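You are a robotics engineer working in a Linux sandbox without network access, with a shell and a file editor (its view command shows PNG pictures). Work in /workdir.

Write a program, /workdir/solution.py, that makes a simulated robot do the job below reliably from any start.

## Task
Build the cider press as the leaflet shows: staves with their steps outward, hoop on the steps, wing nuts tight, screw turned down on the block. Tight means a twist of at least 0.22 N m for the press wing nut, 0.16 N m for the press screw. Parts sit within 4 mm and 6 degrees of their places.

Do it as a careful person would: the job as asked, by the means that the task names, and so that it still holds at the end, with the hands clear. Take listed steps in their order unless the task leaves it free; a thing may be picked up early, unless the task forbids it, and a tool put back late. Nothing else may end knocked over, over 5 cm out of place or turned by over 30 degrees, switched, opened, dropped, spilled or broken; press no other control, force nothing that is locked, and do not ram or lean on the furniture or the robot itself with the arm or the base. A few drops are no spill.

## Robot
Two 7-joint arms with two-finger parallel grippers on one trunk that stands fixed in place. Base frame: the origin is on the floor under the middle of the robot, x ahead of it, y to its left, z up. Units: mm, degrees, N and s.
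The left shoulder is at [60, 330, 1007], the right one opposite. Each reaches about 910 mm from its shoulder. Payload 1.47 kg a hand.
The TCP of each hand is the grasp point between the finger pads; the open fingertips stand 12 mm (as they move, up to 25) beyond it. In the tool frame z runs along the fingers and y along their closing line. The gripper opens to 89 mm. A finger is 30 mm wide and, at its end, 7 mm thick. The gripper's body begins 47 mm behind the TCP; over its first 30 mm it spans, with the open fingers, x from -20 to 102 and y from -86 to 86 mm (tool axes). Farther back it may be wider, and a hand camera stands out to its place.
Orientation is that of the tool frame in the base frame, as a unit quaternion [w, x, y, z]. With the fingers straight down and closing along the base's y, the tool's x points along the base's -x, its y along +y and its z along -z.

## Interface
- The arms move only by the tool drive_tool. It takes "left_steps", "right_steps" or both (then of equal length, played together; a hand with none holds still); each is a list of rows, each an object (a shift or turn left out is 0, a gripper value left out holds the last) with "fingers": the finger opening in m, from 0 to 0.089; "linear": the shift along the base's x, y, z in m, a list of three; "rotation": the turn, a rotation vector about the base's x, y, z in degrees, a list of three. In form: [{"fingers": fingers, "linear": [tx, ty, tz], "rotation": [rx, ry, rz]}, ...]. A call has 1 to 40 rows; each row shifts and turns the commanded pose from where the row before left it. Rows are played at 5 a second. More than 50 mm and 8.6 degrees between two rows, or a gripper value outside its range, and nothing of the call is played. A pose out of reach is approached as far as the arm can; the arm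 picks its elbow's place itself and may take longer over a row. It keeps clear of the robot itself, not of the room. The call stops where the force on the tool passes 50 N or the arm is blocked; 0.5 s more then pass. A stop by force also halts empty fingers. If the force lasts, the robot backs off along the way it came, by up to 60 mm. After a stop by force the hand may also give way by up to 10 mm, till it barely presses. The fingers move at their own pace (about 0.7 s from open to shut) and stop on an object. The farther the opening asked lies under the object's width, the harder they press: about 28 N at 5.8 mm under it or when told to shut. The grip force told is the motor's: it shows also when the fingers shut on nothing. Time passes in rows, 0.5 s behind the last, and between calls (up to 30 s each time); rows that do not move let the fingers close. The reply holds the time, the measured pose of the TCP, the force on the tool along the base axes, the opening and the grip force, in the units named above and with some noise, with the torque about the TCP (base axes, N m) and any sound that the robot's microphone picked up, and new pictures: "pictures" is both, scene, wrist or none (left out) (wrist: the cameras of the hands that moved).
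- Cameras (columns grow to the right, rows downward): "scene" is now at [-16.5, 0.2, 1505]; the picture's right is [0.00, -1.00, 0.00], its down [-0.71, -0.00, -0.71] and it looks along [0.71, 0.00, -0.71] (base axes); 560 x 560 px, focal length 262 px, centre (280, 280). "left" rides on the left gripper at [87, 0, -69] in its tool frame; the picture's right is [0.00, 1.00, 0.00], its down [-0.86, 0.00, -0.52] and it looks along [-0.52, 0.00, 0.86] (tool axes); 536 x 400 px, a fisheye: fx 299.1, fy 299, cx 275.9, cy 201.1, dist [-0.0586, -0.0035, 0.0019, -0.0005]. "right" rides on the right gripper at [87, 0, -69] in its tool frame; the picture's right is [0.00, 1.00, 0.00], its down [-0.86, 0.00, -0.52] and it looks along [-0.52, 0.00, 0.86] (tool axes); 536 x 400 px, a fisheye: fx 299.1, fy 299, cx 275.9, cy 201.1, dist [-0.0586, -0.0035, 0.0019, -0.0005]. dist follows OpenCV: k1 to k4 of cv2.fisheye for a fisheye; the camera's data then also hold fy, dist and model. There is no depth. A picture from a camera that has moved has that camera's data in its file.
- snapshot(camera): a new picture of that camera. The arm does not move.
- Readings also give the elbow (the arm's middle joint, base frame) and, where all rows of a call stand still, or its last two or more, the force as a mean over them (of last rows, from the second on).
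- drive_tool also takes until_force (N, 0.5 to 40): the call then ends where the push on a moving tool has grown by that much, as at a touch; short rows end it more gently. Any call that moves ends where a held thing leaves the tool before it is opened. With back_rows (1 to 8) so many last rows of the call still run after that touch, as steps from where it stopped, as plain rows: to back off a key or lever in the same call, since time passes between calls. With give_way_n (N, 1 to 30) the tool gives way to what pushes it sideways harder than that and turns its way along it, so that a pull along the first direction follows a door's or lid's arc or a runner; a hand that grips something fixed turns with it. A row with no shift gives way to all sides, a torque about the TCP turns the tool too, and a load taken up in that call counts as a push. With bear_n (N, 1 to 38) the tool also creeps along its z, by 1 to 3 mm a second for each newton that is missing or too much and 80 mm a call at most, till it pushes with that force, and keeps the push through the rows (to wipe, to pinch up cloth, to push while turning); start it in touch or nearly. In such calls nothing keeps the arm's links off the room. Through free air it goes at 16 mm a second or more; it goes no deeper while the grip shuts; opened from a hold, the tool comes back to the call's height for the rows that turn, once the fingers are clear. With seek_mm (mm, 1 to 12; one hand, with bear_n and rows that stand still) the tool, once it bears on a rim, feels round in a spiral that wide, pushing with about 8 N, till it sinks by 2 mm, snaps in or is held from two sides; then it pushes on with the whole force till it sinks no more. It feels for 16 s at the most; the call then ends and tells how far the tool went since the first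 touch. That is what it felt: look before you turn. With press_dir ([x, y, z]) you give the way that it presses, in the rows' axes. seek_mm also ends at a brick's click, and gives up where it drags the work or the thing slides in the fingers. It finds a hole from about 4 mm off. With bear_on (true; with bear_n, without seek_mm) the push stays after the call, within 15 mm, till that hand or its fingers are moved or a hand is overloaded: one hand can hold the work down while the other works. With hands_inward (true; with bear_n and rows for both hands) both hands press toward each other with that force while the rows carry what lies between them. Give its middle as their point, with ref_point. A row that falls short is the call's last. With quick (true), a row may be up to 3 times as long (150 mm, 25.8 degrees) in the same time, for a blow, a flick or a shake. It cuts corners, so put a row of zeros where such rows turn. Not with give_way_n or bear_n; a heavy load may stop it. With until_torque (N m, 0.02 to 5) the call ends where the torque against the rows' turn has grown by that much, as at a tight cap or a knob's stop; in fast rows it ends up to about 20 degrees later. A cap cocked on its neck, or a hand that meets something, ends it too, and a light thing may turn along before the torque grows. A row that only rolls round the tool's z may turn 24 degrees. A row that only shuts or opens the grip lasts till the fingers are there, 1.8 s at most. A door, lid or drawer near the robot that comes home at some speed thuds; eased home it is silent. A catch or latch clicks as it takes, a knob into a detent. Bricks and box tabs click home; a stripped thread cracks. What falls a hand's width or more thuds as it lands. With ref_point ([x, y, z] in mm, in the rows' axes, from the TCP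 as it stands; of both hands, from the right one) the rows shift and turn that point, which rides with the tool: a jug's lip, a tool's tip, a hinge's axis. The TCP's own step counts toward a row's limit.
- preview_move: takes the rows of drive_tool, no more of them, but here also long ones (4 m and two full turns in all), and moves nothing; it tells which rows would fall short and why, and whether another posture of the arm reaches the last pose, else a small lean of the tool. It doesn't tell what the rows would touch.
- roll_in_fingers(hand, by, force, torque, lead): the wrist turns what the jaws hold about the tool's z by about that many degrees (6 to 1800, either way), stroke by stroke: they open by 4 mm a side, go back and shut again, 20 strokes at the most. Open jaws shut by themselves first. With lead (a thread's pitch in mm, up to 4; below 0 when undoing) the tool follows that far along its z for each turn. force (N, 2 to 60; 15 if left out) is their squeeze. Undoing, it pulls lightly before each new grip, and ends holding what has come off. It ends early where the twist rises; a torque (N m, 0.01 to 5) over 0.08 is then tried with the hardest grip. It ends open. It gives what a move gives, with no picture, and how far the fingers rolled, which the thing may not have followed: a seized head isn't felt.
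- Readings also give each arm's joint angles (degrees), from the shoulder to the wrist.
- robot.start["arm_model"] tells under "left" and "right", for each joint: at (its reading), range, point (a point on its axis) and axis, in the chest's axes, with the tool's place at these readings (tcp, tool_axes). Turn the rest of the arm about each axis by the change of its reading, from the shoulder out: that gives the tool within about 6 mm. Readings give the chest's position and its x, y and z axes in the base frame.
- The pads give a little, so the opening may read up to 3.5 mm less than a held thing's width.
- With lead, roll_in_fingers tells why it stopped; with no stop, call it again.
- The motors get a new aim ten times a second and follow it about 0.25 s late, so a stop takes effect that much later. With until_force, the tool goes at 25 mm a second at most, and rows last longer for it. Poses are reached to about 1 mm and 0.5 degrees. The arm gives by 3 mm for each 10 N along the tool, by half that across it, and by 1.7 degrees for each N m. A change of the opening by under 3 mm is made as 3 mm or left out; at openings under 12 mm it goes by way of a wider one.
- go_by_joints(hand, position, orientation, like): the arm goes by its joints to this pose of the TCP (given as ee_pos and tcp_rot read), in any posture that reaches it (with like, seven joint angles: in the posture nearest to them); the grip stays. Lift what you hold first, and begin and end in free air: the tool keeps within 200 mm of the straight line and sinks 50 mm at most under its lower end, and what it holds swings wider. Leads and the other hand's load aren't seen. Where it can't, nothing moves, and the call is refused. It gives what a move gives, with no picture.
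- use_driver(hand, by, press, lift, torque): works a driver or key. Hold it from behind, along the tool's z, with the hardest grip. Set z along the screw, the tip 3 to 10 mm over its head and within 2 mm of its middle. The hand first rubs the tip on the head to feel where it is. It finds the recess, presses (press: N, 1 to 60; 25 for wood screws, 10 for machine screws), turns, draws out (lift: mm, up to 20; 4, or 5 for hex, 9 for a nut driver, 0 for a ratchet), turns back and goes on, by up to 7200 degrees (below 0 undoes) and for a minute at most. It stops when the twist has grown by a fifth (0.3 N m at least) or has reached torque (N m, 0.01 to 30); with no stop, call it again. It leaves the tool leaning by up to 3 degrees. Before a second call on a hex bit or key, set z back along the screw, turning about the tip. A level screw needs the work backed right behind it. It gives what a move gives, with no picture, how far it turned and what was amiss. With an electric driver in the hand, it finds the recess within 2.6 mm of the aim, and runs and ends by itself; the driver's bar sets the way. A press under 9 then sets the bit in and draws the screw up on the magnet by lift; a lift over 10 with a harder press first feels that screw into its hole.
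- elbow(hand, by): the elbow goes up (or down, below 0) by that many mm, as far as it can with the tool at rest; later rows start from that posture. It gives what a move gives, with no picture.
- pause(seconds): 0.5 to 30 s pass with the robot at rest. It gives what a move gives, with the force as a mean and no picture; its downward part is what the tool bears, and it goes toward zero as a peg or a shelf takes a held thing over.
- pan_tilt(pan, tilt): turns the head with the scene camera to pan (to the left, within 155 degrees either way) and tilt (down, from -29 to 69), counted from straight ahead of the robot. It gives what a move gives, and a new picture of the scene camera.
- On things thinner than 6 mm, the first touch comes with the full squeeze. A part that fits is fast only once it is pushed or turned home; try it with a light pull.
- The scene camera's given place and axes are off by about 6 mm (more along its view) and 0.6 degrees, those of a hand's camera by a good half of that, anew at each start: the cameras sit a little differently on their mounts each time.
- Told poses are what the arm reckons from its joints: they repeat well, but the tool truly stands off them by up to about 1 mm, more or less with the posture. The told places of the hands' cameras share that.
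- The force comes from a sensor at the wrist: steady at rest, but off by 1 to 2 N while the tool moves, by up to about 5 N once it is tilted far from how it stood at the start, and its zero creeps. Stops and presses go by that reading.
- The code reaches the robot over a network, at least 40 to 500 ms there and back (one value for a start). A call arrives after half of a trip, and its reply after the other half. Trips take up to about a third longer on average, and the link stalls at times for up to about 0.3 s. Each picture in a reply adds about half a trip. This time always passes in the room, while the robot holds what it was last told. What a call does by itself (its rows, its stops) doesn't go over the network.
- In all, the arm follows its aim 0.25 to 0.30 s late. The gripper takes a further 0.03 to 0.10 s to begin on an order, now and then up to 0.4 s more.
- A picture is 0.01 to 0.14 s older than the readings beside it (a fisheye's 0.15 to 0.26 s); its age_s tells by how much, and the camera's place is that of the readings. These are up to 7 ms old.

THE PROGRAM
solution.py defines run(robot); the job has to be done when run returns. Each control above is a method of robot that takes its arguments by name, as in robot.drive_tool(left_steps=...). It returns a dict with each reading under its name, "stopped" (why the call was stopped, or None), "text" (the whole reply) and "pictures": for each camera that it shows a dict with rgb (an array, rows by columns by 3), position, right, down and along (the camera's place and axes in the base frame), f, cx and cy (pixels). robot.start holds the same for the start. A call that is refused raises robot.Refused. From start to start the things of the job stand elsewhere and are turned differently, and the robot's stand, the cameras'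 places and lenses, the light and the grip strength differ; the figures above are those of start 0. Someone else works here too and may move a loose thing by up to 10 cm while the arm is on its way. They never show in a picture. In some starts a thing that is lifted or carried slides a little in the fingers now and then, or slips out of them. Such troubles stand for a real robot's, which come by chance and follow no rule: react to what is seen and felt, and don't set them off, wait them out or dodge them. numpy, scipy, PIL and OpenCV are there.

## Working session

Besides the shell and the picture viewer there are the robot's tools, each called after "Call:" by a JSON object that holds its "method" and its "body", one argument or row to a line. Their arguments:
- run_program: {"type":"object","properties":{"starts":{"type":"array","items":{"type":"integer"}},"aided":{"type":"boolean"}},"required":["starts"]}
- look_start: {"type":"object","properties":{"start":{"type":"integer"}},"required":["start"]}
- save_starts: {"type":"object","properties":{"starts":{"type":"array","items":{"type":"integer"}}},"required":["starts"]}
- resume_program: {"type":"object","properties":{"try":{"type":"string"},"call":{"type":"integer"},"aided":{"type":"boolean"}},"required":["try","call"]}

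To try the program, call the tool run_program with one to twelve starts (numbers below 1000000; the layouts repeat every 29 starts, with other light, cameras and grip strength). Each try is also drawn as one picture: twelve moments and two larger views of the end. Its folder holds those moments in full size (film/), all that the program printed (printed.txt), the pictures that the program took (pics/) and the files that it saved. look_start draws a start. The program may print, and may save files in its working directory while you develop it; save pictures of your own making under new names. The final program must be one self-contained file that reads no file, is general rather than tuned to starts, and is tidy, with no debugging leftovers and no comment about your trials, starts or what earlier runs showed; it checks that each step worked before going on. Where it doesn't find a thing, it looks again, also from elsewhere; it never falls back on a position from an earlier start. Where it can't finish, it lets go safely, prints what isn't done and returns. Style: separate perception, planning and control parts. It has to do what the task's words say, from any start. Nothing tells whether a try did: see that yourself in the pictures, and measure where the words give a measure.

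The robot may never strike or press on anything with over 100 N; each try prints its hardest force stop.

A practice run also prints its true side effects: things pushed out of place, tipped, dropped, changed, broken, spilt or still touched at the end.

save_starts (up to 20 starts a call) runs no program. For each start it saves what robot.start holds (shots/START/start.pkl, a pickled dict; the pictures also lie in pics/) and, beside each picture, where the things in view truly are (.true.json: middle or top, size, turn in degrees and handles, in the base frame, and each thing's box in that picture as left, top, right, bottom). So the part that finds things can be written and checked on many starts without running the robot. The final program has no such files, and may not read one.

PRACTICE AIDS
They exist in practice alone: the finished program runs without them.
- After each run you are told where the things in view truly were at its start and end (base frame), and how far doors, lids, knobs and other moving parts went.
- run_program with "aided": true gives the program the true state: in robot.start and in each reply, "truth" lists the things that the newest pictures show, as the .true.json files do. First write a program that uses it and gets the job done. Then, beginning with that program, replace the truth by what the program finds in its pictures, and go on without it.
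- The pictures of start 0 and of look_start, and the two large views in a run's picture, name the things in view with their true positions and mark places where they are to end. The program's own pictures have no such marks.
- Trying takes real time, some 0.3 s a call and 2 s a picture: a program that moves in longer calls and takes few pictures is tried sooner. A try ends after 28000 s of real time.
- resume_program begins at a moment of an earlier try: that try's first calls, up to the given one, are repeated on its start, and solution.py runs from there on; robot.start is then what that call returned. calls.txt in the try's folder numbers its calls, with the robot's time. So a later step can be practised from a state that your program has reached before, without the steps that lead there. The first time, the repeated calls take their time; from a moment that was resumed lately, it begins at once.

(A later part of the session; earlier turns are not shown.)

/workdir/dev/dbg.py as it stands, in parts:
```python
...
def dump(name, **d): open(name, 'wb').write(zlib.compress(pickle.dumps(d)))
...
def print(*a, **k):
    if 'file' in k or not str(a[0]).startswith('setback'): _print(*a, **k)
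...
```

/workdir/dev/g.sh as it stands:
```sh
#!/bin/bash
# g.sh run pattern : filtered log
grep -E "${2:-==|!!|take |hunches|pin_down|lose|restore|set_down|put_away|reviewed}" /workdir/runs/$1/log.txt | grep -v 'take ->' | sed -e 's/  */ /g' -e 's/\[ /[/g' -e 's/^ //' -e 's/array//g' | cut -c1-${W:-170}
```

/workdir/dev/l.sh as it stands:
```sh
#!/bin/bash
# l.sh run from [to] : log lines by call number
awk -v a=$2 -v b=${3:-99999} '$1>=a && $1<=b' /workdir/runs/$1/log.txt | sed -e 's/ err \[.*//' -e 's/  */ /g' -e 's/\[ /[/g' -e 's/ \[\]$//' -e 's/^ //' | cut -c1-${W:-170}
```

```bash
cd /workdir && for s in 9 10; do echo S$s; W=140 dev/g.sh 024_start$s "== step|TROUBLE|take |pin_down|push|set_down ->" | grep -v '!! take' | awk '/== step 19/{exit} !/== step/{print}' | cut -d' ' -f1,3-; done
```

```text
S9
33 take crossbeam left [548.8 -13.2 753.1] lean0 to [744.6 10.5 930.1] e52 h-83>-90 tilt54>54 w36 drop11 st428/639 real 144
65 set_down -> [-0.1 -0.3 -0.5 0.3 0.3 -0.1]
66 take collar left [592.7 346.1 744.1] lean0 to [744.6 132.5 956. ] e26 h-150>-15 tilt20>20 w26 drop0 st537/602 real 194
81 !! TROUBLE Dropped('the injected drop')
134 pin_down COLLAR (([606.1, 362.7, 748.3]), 'lean0 s0.60 q0.50') 5s
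135 take collar left [606.1 362.7 748.3] lean0 to [744.6 132.5 956. ] e26 h-141>-15 tilt20>20 w26 drop0 st546/602 real 293
143 !! TROUBLE Missed('the fingers missed the collar')
199 pin_down COLLAR (([593.2, 377.1, 743.7]), 'lean0 s0.59 q0.51') 4s
200 take collar left [593.2 377.1 743.7] lean0 to [744.6 132.5 956. ] e26 h-134>-15 tilt20>20 w26 drop0 st529/602 real 396
226 set_down -> [0.1 0.3 -0.4 -0.1 -0.3 0. ]
230 take collar right [573. -392.7 744.1] lean0 to [744.6 -111.5 956.1] e26 h-90>15 tilt20>20 w26 drop0 st438/607 real 441
256 set_down -> [-0.4 0.5 0. 0.3 -0.2 -0. ]
260 take wing nut left [676.7 426.8 751.9] lean0 to [744.6 132.5 973. ] e9 h-105>-15 tilt20>20 w4 drop0 st593/598 real 476
273 !! TROUBLE Dropped('the injected drop')
333 pin_down NUT (([686.9, 404. , 755.7]), 'lean0 s0.58 q0.28') 11s
334 take wing nut left [686.9 404. 755.7] lean0 to [744.6 132.5 973. ] e9 h82>-15 tilt20>20 w4 drop0 st538/598 real 581
358 set_down -> [-0.6 -0.1 -0.9 -0.1 -0.1 0.7]
362 take wing nut right [642.3 -388. 751.9] lean0 to [744.6 -111.5 973.1] e9 h78>15 tilt20>20 w4 drop0 st506/604 real 625
375 !! TROUBLE Dropped('the injected drop')
432 pin_down NUT (([654.3, -346.1, 750.9]), 'lean0 s0.58 q0.32') 10s
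433 take wing nut right [654.3 -346.1 750.9] lean0 to [744.6 -111.5 973.1] e9 h70>0 tilt28>28 w4 drop0 st491/573 real 750
456 set_down -> [-0.3 -0.2 -0. -0.2 -0.8 -0.4]
S10
33 take crossbeam left [562.1 16.6 753.5] lean0 to [744.5 10.4 930.4] e52 h-99>-90 tilt54>54 w36 drop4 st478/640 real 146
36 !! TROUBLE Trouble('the left arm fell short')
75 take crossbeam right [562.1 16.6 753.5] lean0 to [744.5 10.4 930.4] e52 h81>90 tilt54>54 w36 drop16 st433/641 real 203
104 set_down -> [0.5 -0.8 -0.4 -0. -0.3 0.2]
108 take collar left [543.2 394. 744.4] lean0 to [744.4 132.5 956.4] e26 h-135>-15 tilt20>20 w26 drop0 st485/602 real 274
123 !! TROUBLE Dropped('the injected drop')
177 pin_down COLLAR (([578.7, 380.3, 743.6]), 'lean0 s0.80 q0.69') 10s
181 take collar right [540.7 -376.2 744.4] lean0 to [744.4 132.5 956.4] e26 h-15>30 tilt45>45 w26 drop0 st268/603 real 379
191 !! TROUBLE Missed('the fingers missed the collar')
247 pin_down COLLAR (([553.8, -377.7, 745.6]), 'lean0 s0.52 q0.47') 5s
248 take collar right [553.8 -377.7 745.6] lean0 to [744.4 132.5 956.4] e26 h116>30 tilt45>45 w26 drop0 st550/603 real 464
258 !! TROUBLE Missed('the fingers missed the collar')
314 pin_down COLLAR (([549.9, -368.4, 745.5]), 'lean0 s0.57 q0.52') 10s
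315 take collar right [549.9 -368.4 745.5] lean0 to [744.4 132.5 956.4] e26 h-19>30 tilt45>45 w26 drop0 st277/603 real 559
325 !! TROUBLE Missed('the fingers missed the collar')
378 pin_down COLLAR (([563.7, -373.7, 745.4]), 'lean0 s0.57 q0.52') 5s
379 take collar right [563.7 -373.7 745.4] lean0 to [744.4 132.5 956.4] e26 h7>30 tilt45>45 w26 drop0 st289/603 real 653
405 set_down -> [0.3 -0.3 -0.3 0. 0. 0. ]
409 take collar left [578.7 380.3 743.6] lean0 to [675. 440. 740.4] e0 h129>-60 tilt-0>-0 w26 drop0 st445/549 real 741
434 set_down -> [-1.2 -0.1 -0.4 -0. -0. -0. ]
435 take collar left [673.8 439.9 744. ] lean0 to [744.5 -111.5 956.4] e26 h105>-45 tilt45>45 w26 drop0 st594/595 real 783
462 set_down -> [-0.7 -0.5 -0.5 0. -0. 0. ]
463 take wing nut left [631.4 399.1 752.2] lean0 to [744.4 132.5 973.4] e9 h-97>-15 tilt20>20 w4 drop0 st530/598 real 834
476 !! TROUBLE Dropped('the injected drop')
530 pin_down NUT (([641.6, 370.4, 752. ]), 'lean0 s0.73 q0.37') 10s
531 take wing nut left [641.6 370.4 752. ] lean0 to [744.4 132.5 973.4] e9 h-88>-15 tilt20>20 w4 drop0 st517/598 real 957
544 !! TROUBLE Dropped('the wing nut slipped out of the fingers')
603 pin_down NUT (([737.9, 174.4, 751.2]), 'lean0 s0.71 q0.40') 12s
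607 take wing nut right [611.7 -382.8 752.2] lean0 to [605. -120. 740.4] e0 h-123>-60 tilt15>15 w4 drop0 st515/502 real 1122
615 !! TROUBLE Dropped('the wing nut slipped out of the fingers')
668 pin_down NUT (([614.4, -383. , 752.9]), 'lean5 s0.44 q0.21') 26s
669 take wing nut right [614.4 -383. 752.9] lean5 to [605. -120. 740.4] e0 h58>120 tilt3>8 w4 drop0 st478/516 real 1250
692 set_down -> [-0.5 0. -0.2 -0. -0. -0.5]
696 take wing nut left [604.5 -120. 752. ] lean0 to [744.4 132.5 973.4] e9 h-61>-15 tilt20>20 w4 drop0 st549/598 real 1301
719 set_down -> [-0.1 -0. -0.8 0.1 -0.5 -0.1]
720 take wing nut left [737.9 174.4 751.2] lean0 to [605. 80. 740.4] e0 h70>-150 tilt-15>-15 w37 drop0 st633/483 real 1358
724 !! TROUBLE Missed('the wing nut is no longer where it was')
781 pin_down NUT (([737.6, 174.3, 751.3]), 'lean0 s0.71 q0.41') 20s
782 take wing nut left [737.6 174.3 751.3] lean0 to [605. 80. 740.4] e0 h70>-150 tilt-15>-15 w37 drop0 st633/483 real 1506
786 !! TROUBLE Missed('the wing nut is no longer where it was')
839 pin_down NUT (([737.5, 174.3, 750.7]), 'lean0 s0.72 q0.42') 17s
840 take wing nut left [737.5 174.3 750.7] lean0 to [605. 80. 740.4] e0 h70>-150 tilt-15>-15 w37 drop0 st634/483 real 1621
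853 !! TROUBLE Dropped('the injected drop')
909 pin_down NUT (([721.9, 185.4, 751. ]), 'lean0 s0.69 q0.34') 12s
910 push left [721.9 185.4 751. ] [748. 192. 771. -12. -5. -24.] [705. 180. 771. -12. -5. -24.]
916 !! TROUBLE Trouble('the wing nut had to be pushed out into the open')
958 push left [688.7 172.3 752.1] [721. 173. 771. 16. 13. -43.] [626. 173. 771. 16. 13. -43.]
964 !! TROUBLE Trouble('the wing nut had to be pushed out into the open')
1020 pin_down NUT (([625.6, 158.7, 750.8]), 'lean0 s0.62 q0.30') 12s
1024 take wing nut right [625.6 158.7 750.8] lean0 to [744.5 -111.5 973.4] e9 h-10>15 tilt20>20 w4 drop0 st618/604 real 2202
1047 set_down -> [0.3 -0.2 0.1 -0. -0.5 -0.4]
```

```bash
cd /workdir && W=200 dev/l.sh 024_start10 33 38 | head; W=200 dev/l.sh 024_start10 721 724;  W=200 dev/l.sh 024_start10 783 786; W=200 dev/l.sh 024_start10 841 845;  for s in 7 8 9 10; do echo S$s; W=140 dev/g.sh 024_start$s "== step|TROUBLE|take |pin_down|push|set_down ->" | grep -v '!! take' | awk '/== step 19/{f=1} f && !/== step/{print}' | cut -d' ' -f1,3-; done
```

```text
33 61 can_make -> True
33 61 take crossbeam left [562.1 16.6 753.5] lean0 to [744.5 10.4 930.4] e52 h-99>-90 tilt54>54 w36 drop4 st478/640 real 146
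36 98 > l [563.6 5.1 819. ] F [-0.9, 1.1, -0.3] M [-0.13, -0.05, 0.12] w 50.0 ['the left forearm leant on something, up to 19 N']
36 98 !! take Trouble('the left arm fell short')
36 98 !! TROUBLE Trouble('the left arm fell short')
36 98 == review real 149
37 101 > l [561.2 5.9 858.6] F [-0.7, 0.8, -0.4] M [-0.12, -0.05, 0.1] w 50.0 ['the left forearm leant on something, up to 19 N']
724 1445 see NUT 1 d [0. -0.7 0.1 0. -0. 0.2] s0.66 a0.28 n194
724 1445 see NUT 1 d [-0. -0.7 0.1 0. -0. 0.2] s0.67 a0.28 n194
724 1445 !! take Missed('the wing nut is no longer where it was')
724 1445 !! TROUBLE Missed('the wing nut is no longer where it was')
724 1445 == review real 1370
786 1571 see NUT 1 d [0.3 -0.2 0.1 0. -0. 0.6] s0.61 a0.26 n194
786 1571 see NUT 1 d [0.3 -0.2 0.1 0. -0. 0.9] s0.61 a0.25 n195
786 1571 !! take Missed('the wing nut is no longer where it was')
786 1571 !! TROUBLE Missed('the wing nut is no longer where it was')
786 1571 == review real 1510
844 1694 see NUT 1 d [0.4 -0.4 0.2 0. -0. -0.5] s0.66 a0.30 n179
S7
543 take screw right [716.7 -388. 801.8] lean0 to [744.6 9.9 924.8] e31 h-83>15 tilt38>38 w22 drop0 st572/590 real 1108
556 !! TROUBLE Dropped('the injected drop')
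612 pin_down SCREW None 24s
627 pin_down SCREW (([795.1, -341.7, 750.4]), 'lean88 s0.41 q0.29') 21s
628 take screw right [795.1 -341.7 750.4] lean88 to [692.6 -479. 746.2] e0 h-1>-1 tilt16>18 w12 drop0 st597/557 real 1339
648 !! TROUBLE Dropped('the screw slipped out of the fingers')
701 pin_down SCREW None 18s
716 pin_down SCREW (([739.5, -483. , 752.3]), 'lean91 s0.40 q0.29') 13s
732 !! TROUBLE Trouble('no screw can be brought to its place')
770 take screw right [740.3 -481.3 752.3] lean91 to [744.6 9.9 924.8] e31 h-0>30 tilt-1>90 w12 drop0 st615/495 real 1608
774 !! TROUBLE Missed('the screw is no longer where it was')
830 pin_down SCREW None 16s
845 pin_down SCREW None 12s
860 pin_down SCREW (([739.6, -483. , 750.7]), 'lean89 s0.42 q0.32') 15s
876 push right [739.6 -483. 750.7] [814. -463. 771. -11. -9. -44.] [723. -487. 771. -11. -9. -44.]
882 !! TROUBLE Trouble('the screw had to be pushed out into the open')
935 pin_down SCREW None 7s
950 pin_down SCREW (([668.3, -509.1, 748.4]), 'lean87 s0.38 q0.27') 15s
951 take screw right [668.3 -509.1 748.4] lean87 to [744.6 9.9 924.8] e31 h1>30 tilt3>90 w12 drop0 st553/495 real 1919
955 !! TROUBLE Missed('the screw is no longer where it was')
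1005 pin_down SCREW (([668.4, -508.5, 749.2]), 'lean88 s0.39 q0.28') 10s
S8
558 take screw right [732.8 -385.8 801.4] lean0 to [744.4 9.3 924.4] e31 h-59>30 tilt33>33 w22 drop0 st531/608 real 1071
571 !! TROUBLE Dropped('the injected drop')
624 pin_down SCREW (([829.7, -289. , 750.7]), 'lean86 s0.47 q0.35') 14s
624 !! TROUBLE Trouble('no screw can be brought to its place')
661 !! TROUBLE Trouble('no screw can be brought to its place')
698 !! TROUBLE Trouble('no screw can be brought to its place')
735 !! TROUBLE Trouble('no screw can be brought to its place')
775 !! TROUBLE Trouble('no screw can be brought to its place')
S9
457 take screw right [733.6 -403. 801.6] lean0 to [744.6 10.5 924.6] e31 h83>30 tilt33>33 w22 drop0 st618/608 real 789
465 !! TROUBLE Dropped('the screw slipped out of the fingers')
518 pin_down SCREW (([732.9, -403.6, 801.3]), 'lean0 s0.62 q0.51') 13s
519 take screw right [732.9 -403.6 801.3] lean0 to [744.6 10.5 924.6] e31 h82>15 tilt38>38 w22 drop0 st618/590 real 898
532 !! TROUBLE Dropped('the injected drop')
591 pin_down SCREW (([712.6, -318.2, 759.1]), 'lean76 s0.44 q0.33') 16s
592 take screw right [712.6 -318.2 759.1] lean76 to [744.6 10.5 924.6] e31 h93>30 tilt-1>75 w12 drop0 st581/494 real 1037
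616 !! TROUBLE Trouble('the screw is not where it was set down')
672 pin_down SCREW (([751. , -30.7, 919.3]), 'lean89 s0.68 q0.28') 15s
672 !! TROUBLE Trouble('no screw can be brought to its place')
720 pin_down SCREW (([753.1, -29.6, 918.8]), 'lean87 s0.70 q0.23') 16s
720 !! TROUBLE Trouble('no screw can be brought to its place')
771 pin_down SCREW (([752.7, -29.4, 918.6]), 'lean86 s0.62 q0.20') 13s
771 !! TROUBLE Trouble('no screw can be brought to its place')
823 pin_down SCREW (([752.9, -29.2, 918.6]), 'lean86 s0.70 q0.20') 13s
S10
1048 take screw right [705.6 -386.4 801.9] lean0 to [744.5 10.4 924.9] e31 h-73>15 tilt38>38 w22 drop0 st532/590 real 2242
1061 !! TROUBLE Dropped('the injected drop')
1114 pin_down SCREW (([801.2, -316.5, 759.4]), 'lean100 s0.41 q0.28') 11s
1115 take screw right [801.2 -316.5 759.4] lean100 to [692.7 -477.3 746.3] e0 h-6>-5 tilt19>33 w12 drop0 st600/521 real 2375
1119 !! TROUBLE Missed('the screw is no longer where it was')
1172 pin_down SCREW (([800.6, -314.6, 749.4]), 'lean87 s0.40 q0.30') 9s
1176 !! TROUBLE Trouble('no screw can be brought to its place')
1217 push right [800.6 -314.6 749.4] [869. -289. 771. 32. 24. -38.] [827. -332. 771. 32. 24. -38.]
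1223 !! TROUBLE Trouble('the screw had to be pushed out into the open')
1276 pin_down SCREW (([769.9, -326. , 746.9]), 'lean87 s0.43 q0.31') 11s
1277 take screw right [769.9 -326. 746.9] lean87 to [744.5 10.4 924.9] e31 h-24>30 tilt3>90 w12 drop0 st610/493 real 2629
1302 set_down -> [3.8 0.7 11. 1.5 -4.8 3.1]
1302 !! TROUBLE Trouble('the screw does not sit in its place')
1355 pin_down SCREW (([744.4, -31.4, 917.6]), 'lean85 s0.74 q0.24') 13s
1355 !! TROUBLE Trouble('no screw can be brought to its place')
1412 pin_down SCREW (([778.4, -37.8, 883.1]), 'lean33 s0.41 q0.21') 11s
```

```bash
cd /workdir && grep -l "leant" runs/*/log.txt; W=170 dev/l.sh 024_start1 612 635 | cut -d' ' -f1,3-; W=170 dev/l.sh 024_start10 1278 1302 | cut -d' ' -f1,3-;  W=170 dev/l.sh 024_start9 593 616 | cut -d' ' -f1,3-
```

```text
runs/024_start10/log.txt
615 see SCREW 1 d [-0.2 2.6 -0.8 -0. -0. -1.2] s0.52 a0.73 n246
615 see SCREW 1 d [0.8 6.6 0. -0. -0. -1.3] s0.50 a0.70 n245
617 > r [655.5 -518.1 770.3] F [0.0, 1.5, 0.4] M [-0.18, -0.05, -0.02] w 25.7
619 > r [655.8 -517.3 790.3] F [-0.2, 1.5, -1.5] M [-0.16, -0.07, -0.02] w 11.5
622 see SCREW 1 d [-0.9 -0.2 -0.7 -0.1 -0.5 0.1] s0.70 a0.75 n233
622 see SCREW 1 d [-0.9 -0.2 -0.7 -0.2 -0.5 0.1] s0.71 a0.75 n233
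622 see SCREW 1 d [-0.2 0.2 0.7 0.3 5. 0.5] s0.73 a0.77 n227
622 see SCREW 1 d [3.9 -1.3 5.1 0.8 0.8 0.2] s0.24 a0.42 n234
622 see SCREW 1 d [1.7 -0. -1. 0.2 -0.9 -0.4] s0.26 a0.43 n232
622 see SCREW 1 d [-1. 1.2 1.9 -0.4 2.1 -0.7] s0.25 a0.45 n216
622 see SCREW 1 d [-0.7 -0.9 8.6 0.3 5. 0.5] s0.73 a0.77 n227
622 see SCREW 1 d [-0.1 0.5 -1.3 0.3 5. 0.5] s0.72 a0.77 n228
622 check_load -> held [1.6 0.2 1.4]
622 take -> w 11.5 q [-1. 39. -18. 94. 6. 44. -13.]
623 carry [593. -503. 783.] [662. -383. 854.] [764. -221. 953.] [782. -121. 973.] [779. -50. 977.] [745. 10. 974.]
627 see SCREW 1 d [-0.9 -0.1 -0.6 0.4 -0.4 0.1] s0.70 a0.86 n233
627 see SCREW 1 d [-1. -0.2 -0.5 0.4 -0.4 0.1] s0.71 a0.86 n233
627 see SCREW 1 d [7.1 -0.2 -0.5 0.4 -0.4 0.1] s0.71 a0.86 n233
627 see SCREW 1 d [0.5 0.1 -2.2 0.1 -0.4 -0.1] s0.41 a0.58 n199
627 see SCREW 1 d [4.5 -1. 10.4 0.6 3.6 0.2] s0.52 a0.61 n191
627 see SCREW 1 d [-3. -1. 5.9 0. 0. 0.2] s0.39 a0.63 n124
627 see SCREW 1 d [-0.9 -0.2 -0.5 0.5 -0.4 0.1] s0.71 a0.86 n233
627 see SCREW 1 d [9.1 -0.3 0.7 0.5 0.3 0.2] s0.65 a0.86 n232
627 check_load -> held [1.7 0.1 1.3]
627 see PRESS 1 d [-0.1 0.2 0.1 -0. -0. 0. ] s0.56 a0.74 n19
631 > r [726.2 -0.3 1014.1] F [0.8, 1.8, -2.3] M [0.12, -0.16, -0.19] w 11.5
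631 enter -> True h20.0
632 > r [726.6 -0.2 992.8] F [0.8, 2.0, -1.4] M [0.01, -0.02, -0.2] w 11.5
632 lower -> h-1.3
634 > r [726.4 -0.4 1037.5] F [0.8, 1.5, -2.1] M [0.1, -0.14, -0.15] w 25.7
635 see SCREW 1 d [0.3 -0.8 0.2 -0.7 -0.1 -0.2] s0.48 a0.45 n111
635 see SCREW 1 d [-0.4 -2.7 6.4 -2.8 0.3 -0.3] s0.48 a0.50 n129
635 set_down -> [-0.4 -2.7 6.4 -2.8 0.3 -0.3]
635 !! TROUBLE Trouble('the screw does not sit in its place')
635 == review real 1107
1281 see SCREW 1 d [-1.1 0.3 0.2 0. -0. 0. ] s0.48 a0.77 n257
1281 see SCREW 1 d [5.7 1.7 0.1 0. 0. 0.3] s0.33 a0.61 n263
1283 > r [768.7 -328.2 770.1] F [0.0, -0.6, 0.5] M [0.09, 0.02, 0.01] w 25.6
1285 > r [768.4 -328.3 789.5] F [0.0, -0.6, -0.5] M [0.11, 0.05, 0.01] w 11.6
1288 see SCREW 1 d [-0. 0.4 1.4 0.4 1.3 -0.3] s0.57 a0.78 n244
1288 see SCREW 1 d [0.1 -0.4 3.1 1.2 2.1 0.6] s0.57 a0.77 n244
1288 see SCREW 1 d [-0.2 -1.2 -2. 1.2 2.8 0.2] s0.60 a0.79 n241
1288 see SCREW 1 d [2.3 1.2 2.6 -0.8 0.3 -0.1] s0.17 a0.55 n253
1288 see SCREW 1 d [4.1 0.2 -0.1 -0.1 -0.8 0.2] s0.27 a0.44 n252
1288 see SCREW 1 d [1.1 -0.9 1.8 1. 0. 0.6] s0.26 a0.46 n237
1288 see SCREW 1 d [-0. -0.3 5.5 3.1 3.7 0.5] s0.61 a0.77 n248
1288 see SCREW 1 d [1.4 2.4 1.3 0.7 7.4 -2. ] s0.57 a0.79 n253
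1288 check_load -> held [-0.3 0. 0.4]
1288 take -> w 11.6 q [-26. 66. 49. 61. -44. 64. 40.]
1289 carry [723. -305. 789.] [726. -280. 853.] [735. -242. 909.] [771. -132. 998.] [772. -86. 1006.] [744. 10. 974.]
1294 see SCREW 1 d [0.1 0.2 -2.4 -0.1 -0.6 -0.1] s0.73 a0.75 n251
1294 see SCREW 1 d [0.1 1.3 1.4 -0.3 1.5 -0.8] s0.69 a0.76 n245
1294 see SCREW 1 d [8.1 1.2 1.4 -0.2 1.5 -0.8] s0.68 a0.76 n243
1294 see SCREW 1 d [-0.3 0.9 8. 0.5 3.7 -0.8] s0.37 a0.47 n210
1294 see SCREW 1 d [-2.8 1.3 2.7 0.2 -0.1 -0.6] s0.24 a0.40 n181
1294 see SCREW 1 d [1. 1.2 5.9 0.1 2. -0.7] s0.26 a0.45 n162
1294 see SCREW 1 d [-0. 1.1 5.1 0.8 3.5 -0.6] s0.68 a0.76 n239
1294 see SCREW 1 d [10. 0.9 5. 0.9 3.4 -0.6] s0.67 a0.76 n238
1294 check_load -> held [-0.4 -0.2 2.8]
1294 see PRESS 1 d [-0.1 -0.1 -0. 0. -0. 0. ] s0.72 a0.67 n23
1298 > r [726.5 -0.4 1000.8] F [-0.2, -0.2, -0.9] M [-0.02, 0.08, 0.01] w 11.6
1298 enter -> True h21.4
1299 > r [726.6 -0.3 978. ] F [-0.1, -0.5, -1.2] M [-0.03, 0.1, 0.05] w 11.6
1299 lower -> h-1.4
1301 > r [726.3 -0.2 1023. ] F [-0.3, -0.4, -1.1] M [-0.01, 0.07, 0.03] w 26.0
1302 see SCREW 1 d [-1.8 -1.3 -0.5 0.1 0.4 0.6] s0.42 a0.46 n149
1302 see SCREW 1 d [3.8 0.7 11. 1.5 -4.8 3.1] s0.40 a0.54 n193
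1302 set_down -> [3.8 0.7 11. 1.5 -4.8 3.1]
1302 !! TROUBLE Trouble('the screw does not sit in its place')
1302 == review real 2673
596 see SCREW 1 d [-0.5 -2.2 -0.4 0. -0. -0. ] s0.32 a0.76 n216
596 see SCREW 1 d [-5.6 -0.7 -0. 0. -0.1 -3. ] s0.48 a0.81 n214
598 > r [709.6 -317.4 772.8] F [0.1, -0.1, -0.7] M [0.04, 0.02, -0.01] w 26.4
600 > r [709.7 -317. 883. ] F [0.1, -0.3, -2.0] M [0.03, 0.0, -0.02] w 11.6
603 see SCREW 1 d [-0.2 -0.6 0.9 -2. 1.9 1. ] s0.80 a0.84 n264
603 see SCREW 1 d [-1.2 -0.8 -3. -1.6 -0.5 1. ] s0.74 a0.81 n260
603 see SCREW 1 d [-0.3 -0.6 -7.1 -2.1 2. 1. ] s0.79 a0.84 n264
603 see SCREW 1 d [0.4 0.4 -8. -0.9 -5.6 0.3] s0.25 a0.47 n250
603 see SCREW 1 d [-2.7 -2. -1.5 0. -1.5 1.8] s0.21 a0.49 n239
603 see SCREW 1 d [-3.5 2.9 -2.1 -1.3 0.5 -1. ] s0.14 a0.50 n240
603 see SCREW 1 d [-0.7 -0.9 -1.2 -1.7 0.7 1.1] s0.79 a0.83 n268
603 see SCREW 1 d [4.9 -2.7 5. -2.8 11.1 2.6] s0.42 a0.87 n249
603 check_load -> held [-1. 0.6 -0.8]
603 take -> w 11.6 q [-15. 43. 26. 71. -20. 71. -78.]
604 carry [709. -363. 870.] [735. -293. 919.] [766. -212. 969.] [809. -118. 1028.] [781. -38. 1007.] [745. 10. 974.]
608 see SCREW 1 d [-0.6 -0.6 0.2 -2.1 1.5 1. ] s0.80 a0.83 n267
608 see SCREW 1 d [-1.4 -1.2 -3.5 -1.4 -0.7 1.2] s0.80 a0.81 n272
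608 see SCREW 1 d [6.2 -1.1 -5.9 -1.4 -0.7 1.2] s0.79 a0.81 n272
608 see SCREW 1 d [7.7 -0.9 -7.8 -1.3 -4. 1. ] s0.39 a0.82 n253
608 see SCREW 1 d [-3.2 -1.6 -5.9 -1. -2.9 1.5] s0.34 a0.46 n210
608 see SCREW 1 d [1.6 -1.3 -13.5 -0.8 -7.1 0.7] s0.36 a0.45 n189
608 see SCREW 1 d [0.4 0.2 3. -2.9 3.4 0.8] s0.75 a0.83 n247
608 see SCREW 1 d [8.1 -1.1 -6.5 -1.4 -0.7 1.2] s0.80 a0.81 n273
608 check_load -> held [-0.6 0.6 -0.1]
608 see PRESS 1 d [-0.3 0.4 0.1 0. -0. 0. ] s0.90 a0.63 n25
612 > r [734.7 4.3 1003.4] F [0.3, -0.1, -2.0] M [0.02, -0.07, 0.02] w 11.6
612 enter -> True h20.7
613 > r [734.5 4.5 981.6] F [1.4, 0.4, -2.2] M [0.11, -0.1, -0.02] w 11.6
613 lower -> h-1.1
615 > r [734.9 4.7 1027. ] F [0.4, -0.3, -2.1] M [0.03, -0.12, 0.02] w 25.6
616 see SCREW 1 d [-1. 1. 0.1 0.9 -0.4 -1.1] s0.33 a0.47 n123
616 see SCREW 1 d [-0.9 -0.8 0.9 1. 0.5 -0.9] s0.33 a0.51 n123
616 !! set_down Trouble('the screw is not where it was set down')
616 !! TROUBLE Trouble('the screw is not where it was set down')
616 == review real 1092
```

```bash
cd /workdir && cat > solution.py <<'E'
import numpy as np, json
def run(robot):
    s=robot.start
    print({k:s[k] for k in s if k.startswith('left_')})
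    robot.pan_tilt(pan=20,tilt=50)
    r=robot.snapshot(camera='right')
    r=robot.snapshot(camera='left')
    json.dump(s.get('arm_model'),open('model.json','w'),default=lambda a:np.asarray(a).tolist())
E
```

```text
(no output)
```

Call:
{"method": "resume_program", "body": {
  "try": "024_start10",
  "call": 36
}}

```text
start 10: the program ran to its end; ended at 100 s after 3 calls; force stops 0; side effects: cider stave is still touched; picture: runs/025_start10/film.png
truly, at the start (base frame, mm): oak stave middle [533.0, 302.0, 806.0], turned -92.0 degrees; oak stave middle [579.0, 300.0, 806.0], turned -92.0 degrees; oak stave middle [625.0, 299.0, 806.0], turned -92.0 degrees; oak stave middle [532.0, 250.0, 806.0], turned -92.0 degrees; oak stave middle [577.0, 248.0, 806.0], turned -92.0 degrees; oak stave middle [623.0, 247.0, 806.0], turned -92.0 degrees; oak stave middle [566.0, -223.0, 806.0], turned -83.0 degrees; oak stave middle [612.0, -217.0, 806.0], turned -83.0 degrees; oak stave middle [658.0, -212.0, 806.0], turned -83.0 degrees; oak stave middle [572.0, -274.0, 806.0], turned -83.0 degrees; oak stave middle [618.0, -269.0, 806.0], turned -83.0 degrees; oak stave middle [664.0, -264.0, 806.0], turned -83.0 degrees; basket hoop middle [758.0, 334.0, 751.0], turned -89.0 degrees; pressing block middle [780.0, -242.0, 805.0], turned -107.0 degrees; crossbeam middle [563.0, 16.0, 753.0], turned -99.0 degrees; brass collar middle [544.0, 394.0, 744.0], turned -121.0 degrees
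truly, at the end (base frame, mm): oak stave middle [533.0, 302.0, 806.0], turned -92.0 degrees; oak stave middle [579.0, 300.0, 806.0], turned -92.0 degrees; oak stave middle [533.0, 247.0, 806.0], turned -92.0 degrees; oak stave middle [577.0, 248.0, 806.0], turned -92.0 degrees; oak stave middle [623.0, 246.0, 806.0], turned -92.0 degrees; oak stave middle [566.0, -223.0, 806.0], turned -83.0 degrees; oak stave middle [612.0, -217.0, 806.0], turned -83.0 degrees; oak stave middle [658.0, -212.0, 806.0], turned -83.0 degrees; oak stave middle [572.0, -274.0, 806.0], turned -83.0 degrees; oak stave middle [618.0, -269.0, 806.0], turned -83.0 degrees; oak stave middle [664.0, -264.0, 806.0], turned -83.0 degrees; basket hoop middle [758.0, 334.0, 751.0], turned -89.0 degrees; pressing block middle [780.0, -242.0, 805.0], turned -107.0 degrees; crossbeam middle [563.0, 16.0, 753.0], turned -99.0 degrees; brass collar middle [544.0, 394.0, 744.0], turned -121.0 degrees; brass collar middle [541.0, -377.0, 744.0], turned -95.0 degrees
{'left_ee_pos': [563.5, 5.2, 819.0], 'left_tcp_rot': [-0.34, -0.579, 0.678, -0.3], 'left_contact_force': [-0.9, 1.1, -0.3], 'left_mean force': [-0.67, 1.06, -0.25], 'left_wrist_torque': [-0.13, -0.05, 0.12], 'left_grip_width': 50.0, 'left_grasp_force': 0.0, 'left_joint angles': [-42.0, 79.4, 73.5, 108.2, -31.5, 34.7, -70.4], 'left_elbow': [310.1, 486.9, 1045.9]}
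```

```bash
cd /workdir && ls runs/025_start10 runs/025_start10/pics; cat runs/025_start10/model.json | cut -c1-1500; python3 -c "
import cv2,numpy as np,glob
f=sorted(glob.glob('runs/025_start10/pics/*.png')); print(f)
a=[cv2.imread(n) for n in f if 'scene' in n][-1]; b=[cv2.imread(n) for n in f if 'right' in n][-1]
cv2.imwrite('v/a.png',np.hstack([cv2.resize(a[60:460,40:440],None,fx=1.8,fy=1.8),np.pad(b,((0,320),(0,0),(0,0)))]))"
```

```text
runs/025_start10:
calls.txt
film
film.png
model.json
pics
printed.txt
solution.py

runs/025_start10/pics:
049_scene.json
049_scene.png
050_right.json
050_right.png
051_left.json
051_left.png
{"left": {"at": [58.35, -25.88, -20.42, 113.61, -8.74, 90.81, -140.31], "range": [[-175.0, 175.0], [-116.0, 118.0], [-175.0, 175.0], [-3.0, 181.0], [-175.0, 175.0], [-95.0, 178.0], [-175.0, 175.0]], "point": [[60.0, 330.0, 0.0], [60.0, 330.0, 0.0], [-7.1, 438.9, 263.6], [31.7, 410.8, 285.1], [301.9, 201.8, 366.6], [301.9, 201.8, 366.6], [360.4, 153.2, 269.6]], "axis": [[0.0, 0.0, -1.0], [0.8513, 0.5247, 0.0], [0.229, -0.3715, -0.8997], [0.633, 0.759, -0.1523], [-0.7693, 0.6387, -0.0144], [0.6388, 0.7694, -0.0004], [0.0, 0.0005, 1.0]], "slides": [false, false, false, false, false, false, false], "tcp": [360.4, 153.1, 119.8], "tool_axes": [[-1.0, 0.0001, 0.0], [0.0001, 1.0, -0.0005], [0.0, -0.0005, -1.0]]}, "right": {"at": [56.68, -19.72, -17.96, 111.57, -6.02, 87.26, -140.05], "range": [[-175.0, 175.0], [-116.0, 118.0], [-175.0, 175.0], [-3.0, 181.0], [-175.0, 175.0], [-95.0, 178.0], [-175.0, 175.0]], "point": [[60.0, -330.0, 0.0], [60.0, -330.0, 0.0], [5.7, -412.6, 275.8], [45.1, -382.2, 292.7], [315.1, -166.1, 353.3], [315.1, -166.1, 353.3], [373.4, -117.3, 256.3]], "axis": [[0.0, 0.0, 1.0], [-0.8357, 0.5492, 0.0], [-0.1853, -0.2819, 0.9414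], [-0.6356, 0.765, 0.104], [0.7651, 0.6421, -0.0477], [-0.6429, 0.766, -0.0007], [0.0006, -0.0005, -1.0]], "slides": [false, false, false, false, false, false, false], "tcp": [373.5, -117.4, 106.5], "tool_axes": [[-1.0, -0.0009, -0.0006], [-0.0009, 1.0, -0.0005], [0.0006, -0.0005, -1.0]]}}
['runs/025_start10/pics/049_scene.png', 'runs/025_start10/pics/050_right.png', 'runs/025_start10/pics/051_left.png']
```

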